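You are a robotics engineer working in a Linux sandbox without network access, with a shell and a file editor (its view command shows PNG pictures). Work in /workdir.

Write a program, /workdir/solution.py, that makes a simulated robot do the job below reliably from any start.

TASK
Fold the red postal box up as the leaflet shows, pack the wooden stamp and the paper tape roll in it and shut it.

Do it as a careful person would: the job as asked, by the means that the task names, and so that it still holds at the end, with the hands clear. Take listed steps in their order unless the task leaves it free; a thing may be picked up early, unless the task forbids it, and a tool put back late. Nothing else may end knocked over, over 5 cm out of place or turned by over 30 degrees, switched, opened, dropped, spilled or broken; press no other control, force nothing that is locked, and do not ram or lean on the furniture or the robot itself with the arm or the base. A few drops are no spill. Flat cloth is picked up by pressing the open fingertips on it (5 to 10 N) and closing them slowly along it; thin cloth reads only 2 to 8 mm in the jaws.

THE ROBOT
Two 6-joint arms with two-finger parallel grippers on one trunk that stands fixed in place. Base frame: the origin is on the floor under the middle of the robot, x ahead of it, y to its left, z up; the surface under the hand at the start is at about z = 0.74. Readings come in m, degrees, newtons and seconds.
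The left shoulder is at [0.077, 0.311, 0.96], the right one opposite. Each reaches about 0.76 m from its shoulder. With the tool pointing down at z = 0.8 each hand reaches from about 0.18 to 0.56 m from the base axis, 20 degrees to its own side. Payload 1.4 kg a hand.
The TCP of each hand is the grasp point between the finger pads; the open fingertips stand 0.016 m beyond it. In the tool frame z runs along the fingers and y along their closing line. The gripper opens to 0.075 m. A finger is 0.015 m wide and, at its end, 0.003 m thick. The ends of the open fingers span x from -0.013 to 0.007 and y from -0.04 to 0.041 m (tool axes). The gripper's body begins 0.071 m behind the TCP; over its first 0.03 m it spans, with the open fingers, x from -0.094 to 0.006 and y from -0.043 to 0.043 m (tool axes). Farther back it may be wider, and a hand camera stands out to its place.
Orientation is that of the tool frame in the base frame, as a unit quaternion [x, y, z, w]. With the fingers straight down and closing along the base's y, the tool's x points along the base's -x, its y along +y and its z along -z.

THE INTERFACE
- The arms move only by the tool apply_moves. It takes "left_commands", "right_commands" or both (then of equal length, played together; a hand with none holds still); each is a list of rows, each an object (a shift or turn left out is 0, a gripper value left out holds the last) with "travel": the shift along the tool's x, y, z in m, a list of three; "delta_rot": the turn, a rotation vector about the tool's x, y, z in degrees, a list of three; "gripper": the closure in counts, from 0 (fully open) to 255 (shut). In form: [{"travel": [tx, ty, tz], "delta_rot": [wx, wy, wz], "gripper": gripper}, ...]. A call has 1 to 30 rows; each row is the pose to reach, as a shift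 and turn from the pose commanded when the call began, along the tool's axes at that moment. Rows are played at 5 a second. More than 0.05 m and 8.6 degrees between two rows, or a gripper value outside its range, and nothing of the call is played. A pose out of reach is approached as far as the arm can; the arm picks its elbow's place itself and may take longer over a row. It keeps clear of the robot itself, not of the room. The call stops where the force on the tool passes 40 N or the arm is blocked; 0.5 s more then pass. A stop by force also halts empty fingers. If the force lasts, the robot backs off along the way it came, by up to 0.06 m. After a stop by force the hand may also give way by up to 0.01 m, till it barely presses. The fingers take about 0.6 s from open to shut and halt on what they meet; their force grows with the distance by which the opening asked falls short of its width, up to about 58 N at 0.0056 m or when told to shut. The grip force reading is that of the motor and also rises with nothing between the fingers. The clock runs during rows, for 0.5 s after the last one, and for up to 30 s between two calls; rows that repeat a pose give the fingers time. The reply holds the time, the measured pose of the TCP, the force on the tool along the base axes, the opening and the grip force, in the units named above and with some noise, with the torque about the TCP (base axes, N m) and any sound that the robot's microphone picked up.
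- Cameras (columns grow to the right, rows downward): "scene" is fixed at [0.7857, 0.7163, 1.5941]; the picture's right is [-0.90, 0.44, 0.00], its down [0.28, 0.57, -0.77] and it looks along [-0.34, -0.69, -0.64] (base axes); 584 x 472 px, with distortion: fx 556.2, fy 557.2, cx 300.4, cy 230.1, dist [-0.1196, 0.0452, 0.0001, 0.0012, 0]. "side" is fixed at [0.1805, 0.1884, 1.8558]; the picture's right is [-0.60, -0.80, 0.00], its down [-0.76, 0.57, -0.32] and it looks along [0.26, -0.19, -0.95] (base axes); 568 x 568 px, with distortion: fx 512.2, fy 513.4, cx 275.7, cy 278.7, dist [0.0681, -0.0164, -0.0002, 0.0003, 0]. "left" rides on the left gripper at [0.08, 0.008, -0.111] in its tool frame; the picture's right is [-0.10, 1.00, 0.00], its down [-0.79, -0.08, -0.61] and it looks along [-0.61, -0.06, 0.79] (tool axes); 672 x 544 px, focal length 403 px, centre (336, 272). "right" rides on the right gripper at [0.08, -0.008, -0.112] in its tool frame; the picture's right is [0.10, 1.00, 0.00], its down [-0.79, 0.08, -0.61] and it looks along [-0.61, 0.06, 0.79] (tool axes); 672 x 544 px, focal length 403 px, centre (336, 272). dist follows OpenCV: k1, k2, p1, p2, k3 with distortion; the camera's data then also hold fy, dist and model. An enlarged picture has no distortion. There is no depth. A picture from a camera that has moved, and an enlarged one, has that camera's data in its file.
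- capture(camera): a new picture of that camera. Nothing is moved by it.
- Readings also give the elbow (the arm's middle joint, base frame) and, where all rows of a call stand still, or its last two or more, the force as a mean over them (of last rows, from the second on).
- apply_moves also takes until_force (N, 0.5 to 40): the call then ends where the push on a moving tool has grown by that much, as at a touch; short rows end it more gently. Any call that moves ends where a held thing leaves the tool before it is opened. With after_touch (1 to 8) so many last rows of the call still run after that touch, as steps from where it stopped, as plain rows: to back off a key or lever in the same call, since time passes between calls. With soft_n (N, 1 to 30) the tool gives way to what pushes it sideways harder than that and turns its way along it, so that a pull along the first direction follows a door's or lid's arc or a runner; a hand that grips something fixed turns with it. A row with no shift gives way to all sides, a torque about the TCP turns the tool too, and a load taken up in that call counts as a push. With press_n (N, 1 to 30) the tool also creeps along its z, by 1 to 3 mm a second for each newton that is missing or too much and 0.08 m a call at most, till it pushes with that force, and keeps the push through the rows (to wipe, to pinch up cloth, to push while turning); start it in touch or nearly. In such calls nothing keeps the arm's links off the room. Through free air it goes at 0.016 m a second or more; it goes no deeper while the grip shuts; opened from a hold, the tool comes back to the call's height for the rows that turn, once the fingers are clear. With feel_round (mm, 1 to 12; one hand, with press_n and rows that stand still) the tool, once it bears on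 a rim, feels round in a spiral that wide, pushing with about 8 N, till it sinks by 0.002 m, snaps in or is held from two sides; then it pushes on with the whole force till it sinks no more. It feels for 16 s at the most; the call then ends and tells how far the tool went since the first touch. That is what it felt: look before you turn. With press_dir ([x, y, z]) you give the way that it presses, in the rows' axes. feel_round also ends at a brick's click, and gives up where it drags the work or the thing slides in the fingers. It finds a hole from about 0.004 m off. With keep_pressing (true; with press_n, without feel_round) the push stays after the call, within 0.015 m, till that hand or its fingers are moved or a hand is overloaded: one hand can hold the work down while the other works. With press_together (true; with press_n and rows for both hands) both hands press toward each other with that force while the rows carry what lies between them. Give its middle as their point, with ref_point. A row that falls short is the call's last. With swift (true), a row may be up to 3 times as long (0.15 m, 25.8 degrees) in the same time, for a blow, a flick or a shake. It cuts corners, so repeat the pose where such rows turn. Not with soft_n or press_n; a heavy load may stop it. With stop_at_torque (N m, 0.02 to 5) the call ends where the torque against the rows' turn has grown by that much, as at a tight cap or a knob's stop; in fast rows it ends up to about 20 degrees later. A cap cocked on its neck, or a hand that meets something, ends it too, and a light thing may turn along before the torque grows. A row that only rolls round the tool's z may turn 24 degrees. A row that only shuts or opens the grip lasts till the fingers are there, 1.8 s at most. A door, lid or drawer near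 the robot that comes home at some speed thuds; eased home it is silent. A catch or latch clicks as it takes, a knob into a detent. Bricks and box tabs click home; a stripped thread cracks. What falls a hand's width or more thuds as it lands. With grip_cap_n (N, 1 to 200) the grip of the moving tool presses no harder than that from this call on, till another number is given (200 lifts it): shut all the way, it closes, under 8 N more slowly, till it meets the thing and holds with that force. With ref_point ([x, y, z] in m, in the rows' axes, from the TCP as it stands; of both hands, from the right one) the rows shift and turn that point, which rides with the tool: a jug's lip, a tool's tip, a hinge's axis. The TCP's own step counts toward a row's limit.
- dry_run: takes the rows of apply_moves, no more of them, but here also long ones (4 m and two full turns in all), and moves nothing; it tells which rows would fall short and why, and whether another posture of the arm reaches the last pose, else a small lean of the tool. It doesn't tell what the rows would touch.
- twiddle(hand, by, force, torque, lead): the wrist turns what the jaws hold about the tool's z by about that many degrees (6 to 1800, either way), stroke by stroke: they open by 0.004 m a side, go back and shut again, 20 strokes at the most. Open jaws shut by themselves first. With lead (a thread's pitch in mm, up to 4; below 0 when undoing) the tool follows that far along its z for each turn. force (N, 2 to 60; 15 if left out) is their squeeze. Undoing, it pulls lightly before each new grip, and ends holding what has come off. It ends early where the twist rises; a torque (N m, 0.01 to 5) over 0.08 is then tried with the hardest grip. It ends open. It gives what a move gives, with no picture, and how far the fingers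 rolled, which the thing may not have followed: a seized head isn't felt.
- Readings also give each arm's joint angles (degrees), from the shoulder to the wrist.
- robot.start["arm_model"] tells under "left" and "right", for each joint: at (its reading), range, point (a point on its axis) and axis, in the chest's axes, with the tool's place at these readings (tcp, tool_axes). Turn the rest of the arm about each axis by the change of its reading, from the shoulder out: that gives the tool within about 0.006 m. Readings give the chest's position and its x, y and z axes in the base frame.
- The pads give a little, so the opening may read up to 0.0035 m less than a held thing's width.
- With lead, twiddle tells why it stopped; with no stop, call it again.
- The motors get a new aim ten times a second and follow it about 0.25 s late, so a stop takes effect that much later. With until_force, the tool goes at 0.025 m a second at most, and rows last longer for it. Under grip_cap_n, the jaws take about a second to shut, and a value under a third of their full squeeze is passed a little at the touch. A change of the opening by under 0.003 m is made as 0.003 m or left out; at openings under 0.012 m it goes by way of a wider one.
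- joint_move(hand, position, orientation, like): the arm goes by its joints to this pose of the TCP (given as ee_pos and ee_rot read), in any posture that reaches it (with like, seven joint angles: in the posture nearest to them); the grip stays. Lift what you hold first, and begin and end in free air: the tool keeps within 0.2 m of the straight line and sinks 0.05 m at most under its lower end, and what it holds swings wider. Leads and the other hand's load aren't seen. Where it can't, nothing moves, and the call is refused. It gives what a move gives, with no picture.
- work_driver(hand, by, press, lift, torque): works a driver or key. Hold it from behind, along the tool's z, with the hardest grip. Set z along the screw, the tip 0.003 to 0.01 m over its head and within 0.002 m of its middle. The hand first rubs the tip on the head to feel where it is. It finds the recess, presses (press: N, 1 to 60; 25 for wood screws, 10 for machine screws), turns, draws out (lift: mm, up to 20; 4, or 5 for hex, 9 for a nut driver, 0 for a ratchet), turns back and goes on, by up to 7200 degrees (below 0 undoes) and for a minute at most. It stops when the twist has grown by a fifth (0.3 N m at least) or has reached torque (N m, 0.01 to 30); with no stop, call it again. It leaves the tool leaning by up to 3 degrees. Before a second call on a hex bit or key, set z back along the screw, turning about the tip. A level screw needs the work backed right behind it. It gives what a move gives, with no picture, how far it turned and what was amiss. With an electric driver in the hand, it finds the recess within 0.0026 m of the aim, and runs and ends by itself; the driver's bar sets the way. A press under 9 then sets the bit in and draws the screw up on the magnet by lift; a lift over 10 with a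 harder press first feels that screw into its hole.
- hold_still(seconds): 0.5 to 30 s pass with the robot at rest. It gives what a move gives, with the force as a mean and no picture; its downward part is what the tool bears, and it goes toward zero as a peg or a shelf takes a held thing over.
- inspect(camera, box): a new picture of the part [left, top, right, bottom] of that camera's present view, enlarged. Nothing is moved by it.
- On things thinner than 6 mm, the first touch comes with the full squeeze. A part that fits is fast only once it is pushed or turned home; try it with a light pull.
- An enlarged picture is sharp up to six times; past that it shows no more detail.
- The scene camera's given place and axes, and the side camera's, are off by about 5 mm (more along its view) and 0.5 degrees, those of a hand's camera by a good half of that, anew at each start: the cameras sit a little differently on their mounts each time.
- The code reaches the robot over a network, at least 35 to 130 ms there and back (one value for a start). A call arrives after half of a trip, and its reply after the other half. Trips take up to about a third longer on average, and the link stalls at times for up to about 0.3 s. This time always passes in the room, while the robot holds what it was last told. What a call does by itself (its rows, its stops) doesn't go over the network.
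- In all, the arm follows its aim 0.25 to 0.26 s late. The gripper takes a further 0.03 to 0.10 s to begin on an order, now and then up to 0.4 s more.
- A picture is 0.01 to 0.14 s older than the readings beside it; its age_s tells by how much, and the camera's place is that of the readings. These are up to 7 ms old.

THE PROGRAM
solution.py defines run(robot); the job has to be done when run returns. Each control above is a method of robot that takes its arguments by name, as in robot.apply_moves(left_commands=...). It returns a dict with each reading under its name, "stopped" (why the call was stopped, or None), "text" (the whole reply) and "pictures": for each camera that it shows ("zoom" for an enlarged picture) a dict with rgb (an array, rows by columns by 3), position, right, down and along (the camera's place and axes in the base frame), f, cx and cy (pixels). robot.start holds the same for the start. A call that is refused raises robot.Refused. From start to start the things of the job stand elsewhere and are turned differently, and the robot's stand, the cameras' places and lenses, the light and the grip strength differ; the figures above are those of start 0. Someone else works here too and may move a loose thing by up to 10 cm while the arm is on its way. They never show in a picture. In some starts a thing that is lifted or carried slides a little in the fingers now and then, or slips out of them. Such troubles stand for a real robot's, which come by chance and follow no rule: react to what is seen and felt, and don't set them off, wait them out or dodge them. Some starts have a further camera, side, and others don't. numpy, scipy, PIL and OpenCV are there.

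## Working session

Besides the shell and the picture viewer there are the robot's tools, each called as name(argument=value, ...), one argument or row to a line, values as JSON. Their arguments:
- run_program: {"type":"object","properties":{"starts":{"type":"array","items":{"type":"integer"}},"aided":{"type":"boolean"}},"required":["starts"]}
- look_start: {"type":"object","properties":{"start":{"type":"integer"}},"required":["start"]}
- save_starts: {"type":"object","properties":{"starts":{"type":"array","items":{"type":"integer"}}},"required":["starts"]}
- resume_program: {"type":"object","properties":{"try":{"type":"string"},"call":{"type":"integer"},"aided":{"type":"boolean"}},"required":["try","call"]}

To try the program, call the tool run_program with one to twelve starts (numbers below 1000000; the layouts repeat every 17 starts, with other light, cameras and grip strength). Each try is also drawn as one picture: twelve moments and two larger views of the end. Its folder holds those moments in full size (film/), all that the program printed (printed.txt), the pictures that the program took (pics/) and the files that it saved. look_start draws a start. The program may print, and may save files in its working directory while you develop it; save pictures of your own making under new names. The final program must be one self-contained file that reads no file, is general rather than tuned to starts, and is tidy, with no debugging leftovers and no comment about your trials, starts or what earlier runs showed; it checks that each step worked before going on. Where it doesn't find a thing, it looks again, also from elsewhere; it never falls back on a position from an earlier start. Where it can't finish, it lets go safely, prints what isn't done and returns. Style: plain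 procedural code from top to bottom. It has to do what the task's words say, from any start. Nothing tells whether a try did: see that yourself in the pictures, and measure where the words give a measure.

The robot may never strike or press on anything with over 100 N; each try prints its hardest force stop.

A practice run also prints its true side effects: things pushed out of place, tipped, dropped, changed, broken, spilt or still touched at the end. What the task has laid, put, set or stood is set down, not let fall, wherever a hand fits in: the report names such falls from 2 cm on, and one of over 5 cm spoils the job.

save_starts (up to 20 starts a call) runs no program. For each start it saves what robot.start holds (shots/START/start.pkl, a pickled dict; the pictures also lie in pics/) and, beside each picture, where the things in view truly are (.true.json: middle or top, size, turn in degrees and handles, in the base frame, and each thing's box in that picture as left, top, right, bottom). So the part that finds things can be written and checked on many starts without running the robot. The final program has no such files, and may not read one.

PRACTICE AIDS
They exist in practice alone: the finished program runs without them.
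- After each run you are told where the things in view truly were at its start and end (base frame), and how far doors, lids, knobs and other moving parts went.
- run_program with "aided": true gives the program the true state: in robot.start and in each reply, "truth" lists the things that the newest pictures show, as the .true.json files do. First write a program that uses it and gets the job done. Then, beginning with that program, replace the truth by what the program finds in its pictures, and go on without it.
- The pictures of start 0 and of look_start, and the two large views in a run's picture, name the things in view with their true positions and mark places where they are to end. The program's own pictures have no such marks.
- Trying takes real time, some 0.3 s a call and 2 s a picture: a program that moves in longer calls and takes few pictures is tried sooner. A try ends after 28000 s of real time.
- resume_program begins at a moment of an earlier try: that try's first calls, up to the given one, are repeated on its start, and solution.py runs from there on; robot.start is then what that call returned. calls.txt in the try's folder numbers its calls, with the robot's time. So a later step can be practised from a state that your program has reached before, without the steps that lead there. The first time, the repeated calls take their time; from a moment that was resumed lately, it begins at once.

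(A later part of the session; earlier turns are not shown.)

```bash
cd /workdir/dev; cat aided.py; cat seq.py
```

```text
from seq import *
import time
FRONT_X, LID_X = 0.384, 0.333
def thing(name):
    t=truth()[name]; G=S['gauge']
    return apply(G,[*t['centre'][:2],TABLE]), t['yaw']+yaw_of(G)
def grips_of(name,yaw,h,at):
    if name=='wooden stamp': return [(heading(yaw),54),(heading(yaw+90),42)]
    return [(np.cross([0,0,1],outward(h,at)),44)]
def outline_gap(T,p):
    L=apply(inv(T),p)[:2]
    if any(inside(PANELS[n][3],L[None])[0] for n in NAMES): return 0
    return np.linalg.norm(RIM[:,1:3]-L,axis=1).min()
def look(name):
    tag('look')
    stand_off({h:look_pose(h) for h in HANDS})
    for h in HANDS: picture(h); true_angles()
    S['box']=true_box(); S['angles']=true_angles(); S['stage']=name
    log('LOOK',name,tline(),'t',S['r']['clock'],round(time.time()-S['t0']))
    pickle.dump(dict(name=name,angles=S['angles'],box=S['box'],pics={h:PICS[h] for h in HANDS},cams={h:hand(h)@mount(h) for h in HANDS},truth=truth(),gauge=S['gauge']),open(f"look_{S['n']:03d}.pkl",'wb'))
PICS={}
def picture(h,_p=picture):
    PICS[h]=_p(h); return PICS[h]
THINGS={'wooden stamp':34,'paper tape roll':22}
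def regauge():
    S['gauge']=np.eye(4); S['gauge']=S['box']@inv(true_box()); log('gauge',(S['box'][:2,3]-truth()['red postal box']['centre'][:2])*1000,yaw_of(S['gauge']))
def off_by(to):
    D=inv(to)@S['box']
    return max(np.abs(D[:2,3]).max()/0.007,abs(yaw_of(D))/2.5)
def attempt(f,*a):
    S['heard']=''
    try: f(*a)
    except Failed as e:
        log('FAILED',f.__name__,str(e)[:80]); shot(w=0.2); let_go()
    look(f.__name__+' '+' '.join(x for x in a if isinstance(x,str)))
def prepare():
    setup(); S['box']=true_box(); S['told']={}; S['angles']={}
    swing(left=park_pose('left'),right=park_pose('right'))
    shot(w=0.35)
    survey(slice(0,4)); regauge()
    S['edge']=apply(S['box'],np.c_[RIM[:,1:3],0*RIM[:,0]])[:,0].min()+0.01
    to=place(FRONT_X,0)
    path=[blend(S['box'],to,t) for t in np.linspace(0,1,6)]
    for name,r in THINGS.items():
      for _ in range(3):
        shot(w=0.35); at,yaw=thing(name)
        def free(p): return min(outline_gap(T,p) for T in path)>(r+30)/1000
        if free(at): break
        h='left' if at[1]>S['box'][1,3] else 'right'
        spot=min((np.array([x,SIGN[h]*y,TABLE]) for x in (0.33,0.37,0.41) for y in np.arange(0.22,0.42,0.02) if free([x,SIGN[h]*(y-0.015),TABLE])),key=lambda p:np.linalg.norm(p-at))
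        log('aside',name,at,spot)
        try: shift_thing(h,at,grips_of(name,yaw,h,at),spot,14)
        except Failed as e: log('FAILED',str(e)[:50]); let_go()
        stand_off({h:park_pose(h)})
    for _ in range(3):
        if off_by(to)>1.5: attempt(drag,to)
    stand_off({h:park_pose(h) for h in HANDS})
    survey(); regauge()
    look('flat')
def pack():
    for name,v in (('wooden stamp',0.032),('paper tape roll',-0.034)):
      for _ in range(3):
        shot(w=0.35); at,yaw=thing(name); h='left' if at[1]>0 else 'right'
        if np.abs(apply(inv(S['box']),at)[:2]).max()<0.065: break
        attempt(shift_thing,h,at,grips_of(name,yaw,h,at),apply(S['box'],[0.005,v,0.003]),58)
        log(truth().get(name))
def A(n): return S['angles'].get(n,0)
def until(done,x,f,*a,tries=3):
    for _ in range(tries):
        if done(): return
        if x and off_by(place(x,0))>1: attempt(carry,place(x,0))
        attempt(f,*a)
    need(done(),f.__name__)
def shut_x(): return np.clip(S['edge']+0.068,0.335,0.352)
def close():
    for _ in range(4):
        a=A('back')+A('lid')
        if a>175: return
        if a>160: attempt(press_lid); continue
        if off_by(place(shut_x(),0))>2 and a<110: attempt(carry,place(shut_x(),0))
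        attempt(shut)
STEPS=[('prepare',prepare),
 ('right side',lambda:until(lambda:A('right side')>81,0,side,'right')),('left side',lambda:until(lambda:A('left side')>81,0,side,'left')),
 ('right front ear',lambda:until(lambda:A('right front ear')>75,FRONT_X,ear,'right','front')),('left front ear',lambda:until(lambda:A('left front ear')>75,FRONT_X,ear,'left','front')),
 ('tip front',lambda:until(lambda:A('front')>22,FRONT_X,tip_front)),('roll',lambda:until(lambda:A('front')>84 and A('inner')>80,FRONT_X,roll_over,'right',tries=2)),
 ('right back ear',lambda:until(lambda:A('right back ear')>75,LID_X,back_ear,'right')),('left back ear',lambda:until(lambda:A('left back ear')>75,LID_X,back_ear,'left')),
 ('tip back',lambda:until(lambda:A('back')>20,LID_X,tip_back)),('flap',lambda:until(lambda:A('flap')>44,LID_X,lambda:lid_panel('right','flap',A('back'),90+10*(A('flap')>20),A('flap')),tries=2)),
 ('right wing',lambda:until(lambda:A('right wing')>83,LID_X,lambda:lid_panel('right','right wing',A('back'),148,A('right wing')),tries=2)),
 ('left wing',lambda:until(lambda:A('left wing')>83,LID_X,lambda:lid_panel('left','left wing',A('back'),148,A('left wing')),tries=2)),
 ('carry2',lambda:off_by(place(shut_x(),0))>1 and attempt(carry,place(shut_x(),0))),('pack',pack),('shut',close)]
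def chain(robot,first='prepare',last='shut',resume=None):
    begin(robot,resume); S['t0']=time.time()
    names=[n for n,_ in STEPS]
    try:
        for n,f in STEPS[names.index(first):names.index(last)+1]:
            log('STEP',n); f()
    except Failed as e:
        log('GAVE UP',str(e)[:100]); shot(w=0.2)
    snap()
from ctl import *
import itertools

OTHER = {"left": "right", "right": "left"}
BACK = [-1, 0, 0]


def tag(name, **angles):
    S["tag"] = name
    if S.get("offline"): S["angles"].update({k.replace("_", " "): v for k, v in angles.items()})


def heading(deg):
    return np.array([np.cos(np.radians(deg)), np.sin(np.radians(deg)), 0])


def ramp(force, start=(0, 0, 0), n=4, wait=0):
    return [np.array(start, float) + (np.array(force, float) - start) * max(0, i + 1 - wait) / n for i in range(n + wait)]


def raised(T, mm):
    return pose([0, 0, mm / 1000]) @ T


def shifted(T, mm):
    """T, shifted along the box's axes."""
    return pose(S["box"][:3, :3] @ np.array(mm) / 1000) @ T


def unpress(h, up=70):
    T = goal(h)
    move(**{h: T}, hold=1, push={h: [0, 0, 0]})
    move(**{h: [raised(T, 10), backed(raised(T, 10), up)]})


def side(h):
    """Lift a side by its edge, get a finger under it and fold it well past upright."""
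    o, s = OTHER[h], SIGN[h]
    rest = S["angles"].get(h + " side", 0)
    inward, op = [0, -s, 0], 42
    tag(h + " side hold")
    H = B((0, -s * 20, 2), lean(27, [0, s]), BACK)
    def P(v, z, t):
        return pad((0, s * v, z), lean(t, inward), BACK, inward, op)
    def arc(a, out=0):
        t = np.interp(a, [60, 100, 140], [30, 25, 27])
        r, deep = np.interp(a, [60, 90], [46.8, 32]), np.interp(a, [15, 30, 60, 90], [8, 12, 12, 0])
        c, tt = np.radians(a), np.radians(t)
        return P(out + 81.6 + r * np.cos(c) + 1.4 * np.sin(c) - deep * np.sin(tt), 1.4 + r * np.sin(c) - 1.4 * np.cos(c) - deep * np.cos(tt), t)
    def force(a):
        c, along, across = np.radians(a), np.interp(a, [15, 30, 60], [4, 2.5, 0]), np.interp(a, [15, 30, 90, 135, 150], [2.5, 4.5, 5, 5, 14])
        return [0, -s * (along * np.cos(c) + across * np.sin(c)), across * np.cos(c) - along * np.sin(c)]
    first = max(15, rest - 4)
    start = P(137, 6, 7) if rest < 11 else arc(first, 15)
    reach_in({o: 255, h: counts(op)}, **{o: raised(H, 75), h: raised(start, 64)})
    move(**{o: raised(H, 8), h: start}, hold=1)
    if rest < 11:
        move(**{o: H, h: P(136, 0, 7)}, step=0.003, hold=5, push={o: ramp([0, 0, -22], wait=3), h: ramp([0, 0, -6], wait=3)})
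        tag(h + " side lift")
        move(**{o: H, h: P(128, 0, 7)}, step=0.002, hold=4,
             push={o: ramp([0, s * 7, -22], [0, 0, -22], wait=4), h: ramp([0, -s * 15, -6], [0, 0, -6], wait=4)})
        log(where(o), where(h))
        edge = [P(81.6 + 46.8 * np.cos(a), 46.8 * np.sin(a), 7) for a in np.radians([10, 20, 30, 40, 48, 54, 54, 54])]
        forces = [[0, -s * f, z] for f, z in ((15, 3), (15, 3), (14, 2), (12, 1), (9, 1), (7, 1), (5, 0), (3, 0), (0, 0))]
        move(**{h: edge + [P(135, 42, 12)]}, step=0.03, push={h: forces}, hold=1)
        log(tline(), where(h))
        move(**{o: H, h: [P(144, 16, 30), P(138, 5, 30)]}, step=0.015, push={o: [0, 0, -22]}, hold=1)
    else:
        pin(o, H, [0, 0, -22])
    move(**{o: H, h: arc(first)}, step=0.004, hold=2,
         push={o: ramp([0, s * 3, -22], [0, 0, -22], wait=3), h: ramp([0, -s * 4, 0.5], wait=3, n=3)})
    log(tline(), where(h))
    tag(h + " side fold")
    angles = np.linspace(first, 150, int((150 - first) / 5) + 1)
    move(**{h: [arc(a) for a in angles]}, push={h: [force(a) for a in angles]}, step=0.03, ang=8)
    log(tline(), where(h))
    call("hold_still", seconds=14)
    log(tline(), where(h))
    move(**{h: [arc(a) for a in range(140, 74, -13)] + [P(115, 75, 20)]}, step=0.03, ang=8)
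    tag(h + " side off", **{h + "_side": 88})
    unpress(o)


def on_panel(name, angles, tip, z, x):
    """Tool pose that rides on a panel; tip (mm), z and x are given as the panel lay in the flat blank."""
    return S["box"] @ panel_poses(angles)[name] @ tool(np.array([*tip, 1.4][:3]) / 1000, [*z, 0][:3], [*x, 0][:3])


def reaches(h, T, margin=4):
    q, miss = solve(h, T, SEED)
    lo, hi = ARM[h]["range"].T
    m = np.radians(margin)
    return miss < 1e-4 and np.all((q > lo + m) & (q < hi - m)) and q[2] > 0.3


def backed(T, mm):
    return T @ pose([0, 0, -mm / 1000])


def wall_pose(h, u=20, angle=80):
    s = SIGN[h]
    return on_panel(h + " side", {h + " side": angle}, (u, s * 103), (0, -s), (-1, 0))


def finger_skin():
    """Points on one finger (m, tool frame), its pad in the plane y = 0."""
    pts = []
    for d in np.arange(0, 70, 1.5):
        far, thick = np.interp(d, [0, 26, 44, 69], [-6, -30, -46, -94]), np.interp(d, [0, 26, 44, 69], [2.2, 6.5, 15, 27])
        pts += [(x, y, 16 - d) for x in np.linspace(far, 6.5, 8 + int(d / 3)) for y in (0, thick)]
    return np.array(pts) / 1000


SKIN = finger_skin()


def touching(name, angles, T, opening=0, fingers=(1, -1), face=-1):
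    """T, shifted along the panel's normal till the fingers just touch its outer (-1) or inner (1) face."""
    P = S["box"] @ panel_poses(angles)[name]
    pts = apply(inv(P) @ T, np.vstack([(SKIN + [0, opening / 2000, 0]) * [1, k, 1] for k in fingers]))
    depth = -face * (pts[inside(PANELS[name][3], pts[:, :2]), 2] - HALF)
    return pose(face * P[:3, 2] * (depth.max() + HALF)) @ T


def spot(name, angles, flat):
    """Place (mm, box frame) of a point given as it lay in the flat blank."""
    return apply(panel_poses(angles)[name], np.array([*flat, 1.4][:3]) / 1000) * 1000


def ear(h, end):
    o, s = OTHER[h], SIGN[h]
    e = -1 if end == "front" else 1
    name = f"{h} {end} ear"
    tag(name)
    H = B((54, -s * 25, 2), lean(27, [-10, s * 25]), -heading(s * 5))
    def at(a, clear=0):
        angles = {h + " side": 88, name: a}
        ahead = np.array([-e * np.sin(np.radians(a)), -s * np.cos(np.radians(a)), 0])
        p = spot(name, angles, (e * 108, s * np.interp(a, [20, 90], [93, 112])))
        T = touching(name, angles, B(p, lean(22, ahead), -heading(s * 52)))
        return pose(-S["box"][:3, :3] @ ahead * clear / 1000) @ T
    first = S["angles"].get(name, 0) - 12
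    reach_in({o: 255, h: 255}, **{o: raised(H, 75), h: raised(at(first, 14), 55)})
    move(**{o: raised(H, 8), h: at(first, 10)}, hold=1)
    pin(o, H, [0, 0, -18])
    move(**{h: [at(a) for a in np.arange(160, first, -7)[::-1]]}, hold=12)
    log(tline(), where(h))
    move(**{h: [at(a) for a in range(140, 79, -12)] + [at(80, 3), raised(at(80, 3), 40)]})
    tag(name + " off", **{name: 86})
    unpress(o)
    log(tline())


def pitched(T, angle, hinge, slide=0):
    """T carried along as the box is tipped about a line across it at u = hinge (mm), nose down for angle > 0."""
    o, R = np.array([hinge / 1000, 0, HALF]), turn([0, -1, 0], angle)
    return S["box"] @ pose(o - R @ o + [slide / 1000, 0, 0], R) @ inv(S["box"]) @ T


def side_grips(u, pitch, angle=88):
    p = np.radians(pitch)
    return {h: on_panel(h + " side", {h + " side": angle}, (u, SIGN[h] * 102), (np.sin(p), -SIGN[h] * np.cos(p)), (-1, 0)) for h in HANDS}


def take_sides(G):
    reach_in({h: counts(40) for h in HANDS}, **{h: raised(G[h], 55) for h in HANDS})
    move(**G, hold=2)
    move(**G, grips={h: 255 for h in HANDS}, hold=4)
    log(tline(), where("left"), where("right"))


def leave_sides():
    G = {h: goal(h) for h in HANDS}
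    move(**G, grips={h: counts(30) for h in HANDS}, hold=3)
    move(**{h: raised(G[h], 55) for h in HANDS})


def tip_front(top=68, slide=52, u=36, pitch=-5):
    tag("tip front")
    G = side_grips(u, pitch)
    take_sides(G)
    for a0, a1 in ((0, 30), (30, top)):
        angles = np.linspace(a0, a1, 7)[1:]
        move(**{h: [pitched(G[h], a, -69.2, slide * (a / top) ** 2) for a in angles] for h in HANDS}, push={h: [0, 0, -2.5] for h in HANDS}, hold=3)
        log(tline(), where("left"), where("right"))
    move(**{h: [pitched(G[h], a, -69.2, slide * (a / top) ** 2) for a in np.linspace(top, 0, 12)] for h in HANDS}, hold=2)
    tag("tip front off", front=31)
    leave_sides()
    log(tline())


def lag(h, push=None):
    return (tip_of(goal(h)) - tip_of(hand(h, push))) @ S["box"][:3, :3] * 1000


def follow(h, rows, chunk=3, gain=0.12, limit=3):
    """Push along rows of (pose, force, opening), a few at a time, harder where the tool trails; the path goes along if the held box creeps."""
    extra = np.zeros(3)
    for i in range(0, len(rows), chunk):
        poses, forces, openings = zip(*rows[i:i + chunk])
        move(**{h: [crept(OTHER[h]) @ T for T in poses]}, push={h: np.array(forces) + extra}, grips={h: [counts(op) for op in openings]}, step=0.05, ang=12)
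        extra = np.clip(extra + gain * lag(h), -limit, limit)
        log(tline(), where(h), extra.round(1), on_card(h))


def pin(o, T, force):
    """Press the box down with this hand, and note where its fingertip stands."""
    move(**{o: T}, step=0.003, hold=5, push={o: ramp(force, wait=3)})
    S["pinned"] = tip_of(hand(o))


def crept(o):
    """How far the box has crept since this hand pinned it."""
    return pose((tip_of(hand(o)) - S["pinned"]) * [1, 1, 0])


def on_card(h):
    if S.get("offline"): return ""
    T = hand(h); op = S["r"][h + "_opening"]
    pts = apply(inv(true_box() @ panel_poses(true_angles())["inner"]) @ T, [[0, k * op / 2, 0.016] for k in (1, -1)])
    p = pts[np.argmin(np.abs(pts[:, 2]))] * 1000
    return f"r={-p[0] - 123.8:.0f} n={p[2]:.1f}"


def skin(T, opening=0):
    """Points on both fingers of a tool at T, in the box's frame."""
    return apply(inv(S["box"]) @ T, np.vstack([(SKIN + [0, opening / 2000, 0]) * [1, k, 1] for k in (1, -1)]))


def bent_to(name, angles, T):
    """Angle to which fingers at T, on the panel's outer face, have folded it."""
    parent, origin, axis, outline = PANELS[name]
    pts = apply(inv(panel_poses(angles)[parent]), skin(T)) - origin
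    out = np.cross([0, 0, 1], axis)
    r = np.hypot(pts @ out, pts[:, 2])
    flat = origin + np.outer(r, out) + np.outer(pts @ axis, axis)
< truncated lines 336-399 >
...s(180 + inner) + [f, 0, 0], op)
                   for f, op in zip((1, 1, 2, 3, 4), np.linspace(66, span(88, inner) + 1, 5))], chunk=5)
    follow(h, [(at(90, 90, c, span(90, c)), [3.5, 0, -1 - 7.5 * np.cos(np.radians(c))], span(90, c)) for c in np.arange(74, inner + 4, -7)[::-1]])
    tag("front bite", inner=90)
    for _ in range(3):
        move(**{h: crept(o) @ jaws((-41.5, s * 42, 11), 0, 29)}, step=0.004, grips={h: counts(29)}, push={h: [3, 0, -3]}, hold=4)
        log(tline(), where(h), on_card(h))
        E = crept(o) @ jaws((-61, s * 42, 11), 0, 9.5)
        move(**{h: E}, step=0.004, grips={h: 255}, push={h: [3.5, 0, 0]}, hold=7)
        log(tline(), where(h), on_card(h))
        if S["r"][h + "_opening"] < 0.0115:
            break
    if not 0.007 < S["r"][h + "_opening"] < 0.0115:
        move(**{h: [shifted(E, (-10, 0, 10)), shifted(E, (-10, 0, 80))]}, grips={h: 0})
        unpress(o)
        raise Failed("the inner wall is not in the jaws")
    tag("front click")
    move(**{h: E}, push={h: [1, 0, 0]}, grips={h: 255}, hold=3, grip_cap_n=10)
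    T = crept(o) @ B((-64, -s * 62, 50), lean(27, [-8, s * 26]), -heading(-s * 10))
    unpress(o, 70)
    move(**{o: [shifted(T, (60, -s * 25, 30)), raised(T, 25), raised(T, 7)]}, hold=1)
    pin(o, T, [0, 0, -12])
    for f in (18, 23, 28):
        move(**{o: T}, push={o: [0, 0, -f]}, hold=5)
        log(f, tline(), S["heard"], where(o))
        if S["heard"].count("click") > 1:
            break
    move(**{h: goal(h)}, grips={h: counts(28)}, hold=4, grip_cap_n=200)
    log(tline(), S["heard"])
    move(**{h: [raised(goal(h), 10), backed(raised(goal(h), 10), 70)]}, grips={h: counts(40)})
    unpress(o, 40)


def carry(to):
    tag("carry")
    G = side_grips(10, 8)
    take_sides(G)
    D = to @ inv(S["box"])
    move(**{h: D @ G[h] for h in HANDS}, step=0.012, ang=3, hold=3)
    S["box"] = to
    log(tline(), where("left"), where("right"))
    leave_sides()


def back_ear(h):
    o, s = OTHER[h], SIGN[h]
    name = h + " back ear"
    tag(name)
    H = B((-25, -s * 33, 2), lean(18, [0, s]), -heading(-s * 5))
    def at(a, clear=0):
        angles = {h + " side": 89, name: a}
        ahead = np.array([-np.sin(np.radians(a)), -s * np.cos(np.radians(a)), 0])
        p = spot(name, angles, (104, s * 108))
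        T = touching(name, angles, B(p, lean(14, [0.6, -s]), -heading(s * 10)))
        return pose(-S["box"][:3, :3] @ ahead * clear / 1000) @ T
    first = S["angles"].get(name, 0) - 10
    reach_in({o: 255, h: 255}, **{o: raised(H, 75), h: raised(at(first, 14), 45)})
    move(**{o: raised(H, 8), h: at(first, 10)}, hold=1)
    pin(o, H, [0, 0, -18])
    move(**{h: [at(a) for a in np.arange(160, first, -7)[::-1]]}, hold=12)
    log(tline(), where(h))
    move(**{h: [at(a) for a in range(140, 79, -12)] + [at(78, 3), raised(at(78, 3), 40)]})
    tag(name + " off", **{name: 86})
    unpress(o)
    log(tline())


def tip_back(top=72, slide=-65):
    tag("tip back")
    G = side_grips(42, 42)
    take_sides(G)
    def at(h, a):
        return pitched(G[h], -a, 69.2, slide * (a / top) ** 2)
    move(**{h: [at(h, a) for a in np.linspace(0, top, 13)[1:]] for h in HANDS}, push={h: [0, 0, -2] for h in HANDS}, hold=12)
    log(tline(), where("left"), where("right"))
    move(**{h: [at(h, a) for a in np.linspace(top, 0, 12)] for h in HANDS}, hold=2)
    tag("tip back off", back=35)
    leave_sides()
    log(tline())


def lid_holder(o, u, rise):
    """Pose of a fingertip on the lid when the lid and back wall are raised by so many degrees."""
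    s = SIGN[o]
    p = spot("lid", dict(back=rise), (u, s * 22, 2.8))
    return B(p - [0, 0, 0.8], lean(27, [0.65, -s]), -heading(s * (50 if u > 190 else -5)))


def lid_panel(h, name, rise, top, rest=0):
    """Fold the flap or a wing: the other hand presses the lid down over this hand's finger, which then swings the panel over."""
    o, s = OTHER[h], SIGN[h]
    tag(name)
    is_flap = name == "flap"
    def edge(a):
        return (np.interp(a, [40, 90], [274, 281]), s * np.interp(a, [40, 90, 130], [62.7, 60.6, 55]), 0) if is_flap else (185, s * 116, 0)
    hold_at = 198 if is_flap else 185
    def at(a, back=0, out=0):
        angles = {"back": back, name: a}
        if is_flap:
            R = frame(lean(np.interp(a, [0, 90, 150], [52, 50, 40]), [0.35, -s]), BACK)
        else:
            R = frame(lean(np.interp(a, [20, 60, 100, 140], [48, 34, 27, 29]), [0.3, -s]), BACK)
        deep = np.interp(a, [40, 70, 120, 160], [22, 20, 13, 10] if is_flap else [21, 17, 14, 10])
        upper = np.sign(R[2, 1]) * (2.2 + deep / 6)
        c = spot(name, angles, edge(a)) - R @ [6.5, upper, 16 - deep]
        T = in_box(pose(c / 1000, R))
        if a > 100:
            T = touching(name, angles, T)
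        return pose(S["box"][:3, :3] @ [0, s * out / 1000, 0]) @ T
    def tangent(a):
        c = np.radians(a)
        return np.array([-np.sin(c), 0, np.cos(c)]) if is_flap else np.array([0, -s * np.sin(c), np.cos(c)])
    first, low = (44, 9) if is_flap else (32, 15)
    first = max(first, rest - 18)
    wedge = at(first)
    wedge = raised(wedge, max(0, 3.5 - 1000 * skin(wedge)[:, 2].min()))
    aside = pose(S["box"][:3, :3] @ [0, s * 0.035, 0.004]) @ wedge
    reach_in({o: 255, h: 255}, **{o: raised(lid_holder(o, hold_at, rise), 45), h: pose(S["box"][:3, :3] @ [0, s * 0.03, 0.06]) @ aside})
    move(**{o: [raised(lid_holder(o, hold_at, rise), 5)] + [lid_holder(o, hold_at, b) for b in np.linspace(rise, low, 5)], h: [aside] * 6}, hold=1)
    move(**{h: wedge}, step=0.01, hold=2)
    log(tline(), where(o), where(h))
    tag(name + " fold", back=0)
    move(**{o: lid_holder(o, hold_at, 0), h: wedge}, step=0.008, hold=3, push={o: [0, s * 2.5, -3], h: ramp([0, -s * 2.5, 2])})
    move(**{o: lid_holder(o, hold_at, 0), h: wedge}, push={o: ramp([1 + 2 * is_flap, s * 2, -20], [0, s * 2.5, -3]), h: ramp(4 * tangent(first) + [0, -s * 2, 0], [0, -s * 2.5, 2])}, hold=4)
    log(tline(), where(o), where(h))
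    a, force = steer(h, name, at, tangent, first, top, 7 if is_flap else 5.5)
    if not is_flap:
        move(**{h: at(min(a, top + 8))}, push={h: 0.75 * force * tangent(a)})
        call("hold_still", seconds=8)
    log(tline(), where(h))
    out = 46 if is_flap else 74
    move(**{h: [at(a) for a in range(top - 10, out, -14)] + [backed(at(out), 50)]})
    tag(name + " off", **{name: 90})
    move(**{o: goal(o)}, push={o: [0, 0, 0]}, hold=1)
    move(**{o: [lid_holder(o, hold_at, b) for b in np.linspace(0, rise + 8, 6)] + [raised(lid_holder(o, hold_at, rise + 8), 50)]})
    log(tline())


def shut(h="left"):
    """One finger hooks the lid and lays it over; its mate then tucks the flap in, with the other hand as a stop behind the box."""
    o, s = OTHER[h], SIGN[h]
    back, flap = S["angles"]["back"], S["angles"]["flap"]
    rise = back + S["angles"].get("lid", 0)
    tag("shut up")
    v = 40
    H = B((-66, -s * 66, 50), lean(27, [0.25, s]), heading(s * 145))
    def creases(a):
        upright = np.interp(a, [rise, min(max(100, rise + 30), max(150, rise + 3))], [back, 90])
        return dict(back=upright, lid=a - upright)
    def fork(p, tilt, side, op):
        R = turn([0, -1, 0], tilt) @ frame(lean(side, [0, -s]), [0, s, 0])
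        return pad(p - 6.5 * R[:, 0], R[:, 2], R[:, 0], [-1, 0, 0], op)
    def hook(a, op=74):
        tilt, side = np.interp(a, [25, 60, 100, 155], [2, -3, -6, 2]), np.interp(a, [60, 120, 155], [46, 36, 33])
        if a < 96:
            deep = np.interp(a, [25, 60], [16, 24])
            return fork(spot("lid", creases(a), (245, s * np.interp(a, [25, 96], [22, v]), 0)) + deep * np.array([np.sin(np.radians(tilt)), -s * 0.5, -1]), tilt, side, op)
        return fork(spot("lid", creases(a), (np.interp(a, [96, 155], [221, 208]), s * (v - 12), 0)), tilt, side, op)
    def tangent(a):
        c = np.radians(a)
        return np.array([-np.sin(c), 0, np.cos(c)])
    def tuck(a, f):
        on_lid, on_flap = spot("lid", creases(a), (208, s * (v - 12), 0)), spot("flap", dict(creases(a), flap=f), (269, s * (v - 12), 0))
        d = on_lid - on_flap
        return fork(on_lid, np.degrees(np.arctan2(d[2], d[0])), 33, np.linalg.norm(d)), counts(np.linalg.norm(d))
    start = shifted(hook(rise), (12 + max(0, 39 * np.cos(np.radians(rise + flap))), 0, 0))
    reach_in({o: 255, h: counts(74)}, **{o: raised(H, 50), h: raised(start, 75)})
    move(**{o: raised(H, 6), h: start}, hold=1)
    pin(o, H, [1, 0, -12])
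    log(tline(), where(o), where(h))
    angles = np.arange(156, min(rise, 150), -4)[::-1]
    tag("shut over", **creases(156))
    move(**{h: [hook(a) for a in angles]}, push={h: [1.5 * tangent(a) for a in angles]}, hold=1)
    log(tline(), where(h), where(o))
    tag("shut stop")
    unpress(o, 30)
    log(tline(), where(h))
    R = turn([0, 1, 0], 8) @ frame(lean(42, [0, s]), [0, -s, 0])
    stop = B((86, s * 36, 5), R[:, 2], R[:, 0])
    move(**{o: [shifted(goal(o), (0, -s * 90, 10)), shifted(stop, (18, -s * 200, 60)), shifted(stop, (18, -s * 60, 15)), shifted(stop, (12, 0, 10)), raised(stop, 5)]}, step=0.03)
    pin(o, stop, [0, 0, -12])
    log(tline(), where(h), where(o))
    tag("shut tuck")
    def fork_to(rows, force, hold=2):
        rows = [tuck(a, f) for a, f in rows]
        move(**{h: [T for T, _ in rows]}, grips={h: [g for _, g in rows]}, push={h: force}, hold=hold)
        log(force, tline(), where(h), lag(h, np.array(force, float)).round(1))
    fork_to([(157, f) for f in np.linspace(min(flap, 70) - 14, 78, 5)], [1.5, 0, -1.5])
    fork_to([(157, f) for f in np.linspace(78, 104, 4)], [3, 0, -1.5])
    tag("shut in", flap=99, **creases(166))
    fork_to([(a, 104 - (a - 157) / 2) for a in np.linspace(157, 167, 5)], [3, 0, -3])
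    for down in (4.5, 6, 7.5):
        if lag(h)[2] > -0.5:
            break
        fork_to([(167, 99)], [3, 0, -down])
    tag("shut down", flap=85, **creases(180))
    def thumb(a, tilt, op):
        return fork(spot("lid", creases(a), (208, s * (v - 12), 0)), tilt, 33, op)
    spans = np.linspace(42, 47, 6)
    move(**{h: [thumb(167, tilt, op) for tilt, op in zip(np.linspace(20, -8, 6), spans)]}, grips={h: [counts(op) for op in spans]}, push={h: ramp([0.5, 0, -3], [2, 0, -3], 6)}, ang=8, hold=1)
    log(tline(), where(h), where(o))
    move(**{h: [thumb(a, -8, 47) for a in np.linspace(168, 181, 8)]}, push={h: ramp([0, 0, -10], [0, 0, -3], 8)}, hold=10)
    log(tline(), where(h), where(o))
    unpress(h, 150)
    unpress(o, 100)
    log(tline())


def press_lid(h="left"):
    """Press home a lid whose flap is already in."""
    tag("press lid")
    def at(angles):
        return B(spot("lid", angles, (222, SIGN[h] * 8, 0)), lean(20, [0, -SIGN[h]]), BACK)
    reach_in({h: 255}, **{h: raised(at(S["angles"]), 35)})
    move(**{h: raised(at(S["angles"]), 4)})
    move(**{h: at(dict(back=90, lid=90))}, step=0.003, push={h: ramp([0, 0, -11], n=10)}, hold=14)
    log(tline(), where(h))
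    unpress(h)


def place(x, y, yaw=0):
    return pose([x, y, TABLE], turn([0, 0, 1], yaw))


def outward(h, p):
    return unit((np.asarray(p, float) - ARM[h]["point"][0]) * [1, 1, 0])


def drag(to):
    """Slide the flat blank to this place, held lightly by its side edges between the two hands."""
    tag("drag")
    D = to @ inv(S["box"])
    G = {}
    for h, s in SIGN.items():
        for u, ahead in itertools.product((35, 10, 55), (0, 12, 24, -10)):
            G[h] = B((u, s * 130.6, 0.5), lean(np.hypot(ahead, 17), [ahead, -s * 17]), BACK)
            if all(reaches(h, T, 8) and off_bench(h, solve(h, T, SEED)[0]) > 0.03 for T in (G[h], raised(G[h], 50), D @ G[h])):
                break
    def wide(h, out, up):
        return shifted(G[h], (0, SIGN[h] * out, up))
    def squeeze(*forces):
        return {h: [[0, -SIGN[h] * inward, -down] for inward, down in forces] for h in HANDS}
    reach_in({h: 255 for h in HANDS}, **{h: wide(h, 9, 50) for h in HANDS})
    move(**{h: wide(h, 9, 5) for h in HANDS}, hold=1)
    move(**{h: wide(h, 8, 0) for h in HANDS}, step=0.002, push=squeeze((0, 0), (0, 0), (0, 0), (0, 1), (0, 2), (0, 3)), hold=4)
    move(**G, step=0.003, push=squeeze((1, 3), (2, 3), (3, 3), (4, 3), (5, 3), (6, 2.5), (6, 2), (6, 1.6)), hold=7)
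    log(tline(), where("left"), where("right"))
    box, ends = S["box"], {h: D @ G[h] for h in HANDS}
    parts = np.linspace(0, 1, max(steps_between(G[h], ends[h], 0.01, 2.5) for h in HANDS) + 1)[1:]
    path = [blend(box, to, t) @ inv(box) for t in parts]
    move(**{h: [T @ G[h] for T in path] for h in HANDS}, push={h: [box[:3, :3].T @ T[:3, :3] @ box[:3, :3] @ [0, -SIGN[h] * 6, -1.6] for T in path] for h in HANDS}, hold=3)
    S["box"], G = to, ends
    extra = {h: np.zeros(3) for h in HANDS}
    for _ in range(3):
        log(tline(), where("left"), where("right"))
        behind = {h: np.array([lag(h)[0], (lag("left")[1] + lag("right")[1]) / 2, 0]) for h in HANDS}
        if np.abs(list(behind.values())).max() < 4:
            break
        extra = {h: np.clip(extra[h] + 0.12 * behind[h], -6, 6) for h in HANDS}
        move(**G, push={h: extra[h] + [0, -SIGN[h] * 6, -1.6] for h in HANDS}, hold=3)
    G = {h: shifted(G[h], lag(h) * [-1, 0, 0]) for h in HANDS}
    move(**G, push=squeeze((4, 0), (2, 0), (0, 0)), hold=2)
    move(**{h: [wide(h, 8, 4), wide(h, 12, 50)] for h in HANDS})


def yaw_of(T):
    return np.degrees(np.arctan2(T[1, 0], T[0, 0]))


def shift_thing(h, at, grips, to, over):
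    """Take a thing that lies at this place with the jaws along one of these level directions, and set it down at another."""
    tag("take")
    out = outward(h, at)
    options = [(t + abs(np.degrees(np.arcsin(np.clip(y @ out, -1, 1)))) * 0.15 + width * 0.5, t, np.cross(y, [0, 0, 1]) * np.sign(np.cross(y, [0, 0, 1]) @ out), width)
               for y, width in grips for t in (0, 12, 24, 36)]
    for _, t, ahead, width in sorted(options, key=lambda o: o[0]):
        turned = outward(h, to)
        G = tool(np.r_[at[:2], TABLE + 0.005] + (0.01 * np.tan(np.radians(t)) - 0.003) * ahead, lean(t, ahead), -ahead)
        P = tool(np.r_[to[:2], to[2] + 0.005] + (0.01 * np.tan(np.radians(t)) - 0.003) * turned, lean(t, turned), -turned)
        if all(reaches(h, T) for T in (G, raised(G, 70), P, raised(P, 70))):
            break
    else:
        raise Failed("out of reach")
    swing(**{h: raised(G, 70), OTHER[h]: park_pose(OTHER[h])}, grips={h: 0})
    picture(h)
    move(**{h: G}, hold=2)
    grip(h, 255, 20)
    log(t, width, where(h), S["r"][h + "_grip_force"])
    held = S["r"][h + "_opening"] * 1000
    need(abs(held - width) < 7, "grip")
    tag("set down")
    S["holding"] = True
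    high = raised(P, over)
    move(**{h: [raised(G, 12), raised(blend(G, P, 0.15), 12), blend(raised(G, over), high, 0.3), high]}, hold=1)
    move(**{h: [raised(P, 8), P]}, step=0.012, hold=1)
    move(**{h: P}, push={h: [0, 0, -2.5]}, hold=2)
    S["holding"] = False
    log(where(h))
    grip(h, counts(min(75, width + 16)), 200)
    move(**{h: raised(P, 80)})
```

```bash
cd /workdir/dev; sed -n 232,305p seq.py
```

```text
    parent, origin, axis, outline = PANELS[name]
    pts = apply(inv(panel_poses(angles)[parent]), skin(T)) - origin
    out = np.cross([0, 0, 1], axis)
    r = np.hypot(pts @ out, pts[:, 2])
    flat = origin + np.outer(r, out) + np.outer(pts @ axis, axis)
    on = inside(outline, flat[:, :2]) & (r > 0.006)
    return np.degrees(np.arctan2(pts[on, 2], pts[on] @ out) + HALF / r[on]).max() if on.any() else 0.0


def steer(h, name, at, tangent, a, top, force):
    """Push a panel round its crease, aiming only a little ahead of where the finger has got to."""
    extra, usual = np.zeros(3), force
    trail = []
    box, pinned = S["box"], tip_of(hand(OTHER[h]))
    for _ in range(22):
        aim = a + np.interp(top - a, [25, 45], [8, 16])
        push = force * tangent((a + aim) / 2)
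        move(**{h: [at((a + aim) / 2), at(aim)]}, push={h: push + extra}, step=0.05, ang=12)
        S["box"] = pose((tip_of(hand(OTHER[h])) - pinned) * [1, 1, 0]) @ box
        last, a = a, aim if S.get("offline") else max(a - 10, bent_to(name, {}, hand(h, push)))
        behind, t = lag(h, push), tangent(a)
        force = np.clip(force + 0.2 * behind @ t, 1, usual + (1 if a > last + 7 else 5))
        extra = np.clip(extra + 0.15 * (behind - t * (behind @ t)), -3, 3)
        trail.append(f"{a:.0f}/{force:.1f}:" + f"{ang(name.replace(' ', ' lid ').replace('flap', 'lid flap')):.0f}")
        if a > top:
            break
    log(*trail, where(h), tline(), S['box'][:2, 3] - box[:2, 3])
    return a, force


def roll_over(h):
    """Raise the front wall, roll the inner wall over the ears and down, and press its tabs into the slots."""
    o, s = OTHER[h], SIGN[h]
    front, top, inner = (S["angles"].get(n, 0) for n in ("front", "top", "inner"))
    tag("front up")
    H = B((42, -s * 36, 2), lean(20, [0, s]), -heading(s * 10))
    def tip(a, b, c):
        slope = a + b + c
        tilt = np.interp(slope, [30, 60, 90, 185, 215], [0, 15, 20, 14, 0])
        inward = np.radians(max(slope, 99 - tilt))
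        edge = spot("inner", dict(front=a, top=b, inner=c), (-170, s * 42, 0))
        return edge + 14 * np.array([np.cos(inward), 0, -np.sin(inward)]) + [np.interp(slope, [130, 180], [-2.2, 0]), 0, 1.5], tilt
    def jaws(p, tilt, op):
        R = turn([0, -1, 0], tilt) @ frame(lean(14, [0, -s]), [0, s, 0])
        return pad(p, R[:, 2], R[:, 0], [-1, 0, 0], op)
    def at(a, b, c, op):
        return jaws(*tip(a, b, c), op)
    def across(slope):
        return np.array([np.sin(np.radians(slope)), 0, np.cos(np.radians(slope))])
    def span(b, c):
        return tip(90, b, c)[0][0] + 72
    wide = 70 * (top > 35)
    start = shifted(at(front, top, inner, wide), -9 * across(max(90, front + top + inner)))
    reach_in({o: 255, h: counts(wide)}, **{o: raised(H, 75), h: raised(start, 55)})
    move(**{o: raised(H, 8), h: start}, hold=1)
    pin(o, H, [0, 0, -22])
    if wide:
        tag("front again")
        states = np.linspace([front, top + 3, inner + 3, wide], [90, 86, 60, span(86, 60)], 12)
        follow(h, [(at(*x), 4.5 * across(x[:3].sum() - 22), x[3]) for x in states])
        inner = 52
    else:
        follow(h, [(at(a, top + 4, inner + 3, 0), 3 * across(a + (top + inner) / 2), 0) for a in np.linspace(front, 90, 10)], chunk=5)
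        tag("front over", front=90)
        inner = max(inner, 10)
        tops = np.linspace(top + 12, 86, 9)
        follow(h, [(at(90, b, inner, op), 5 * across(90 + b + inner) + [0.8, 0, 0], op) for b, op in zip(tops, np.linspace(12, 100, 9).clip(0, 72))])
        tag("front down", top=90)
        follow(h, [(at(90, 88, inner + 2, op), 6 * across(180 + inner) + [f, 0, 0], op)
                   for f, op in zip((1, 1, 2, 3, 4), np.linspace(66, span(88, inner) + 1, 5))], chunk=5)
    follow(h, [(at(90, 90, c, span(90, c)), [3.5, 0, -1 - 7.5 * np.cos(np.radians(c))], span(90, c)) for c in np.arange(74, inner + 4, -7)[::-1]])
    tag("front bite", inner=90)
    for _ in range(3):
        move(**{h: crept(o) @ jaws((-41.5, s * 42, 11), 0, 29)}, step=0.004, grips={h: counts(29)}, push={h: [3, 0, -3]}, hold=4)
```

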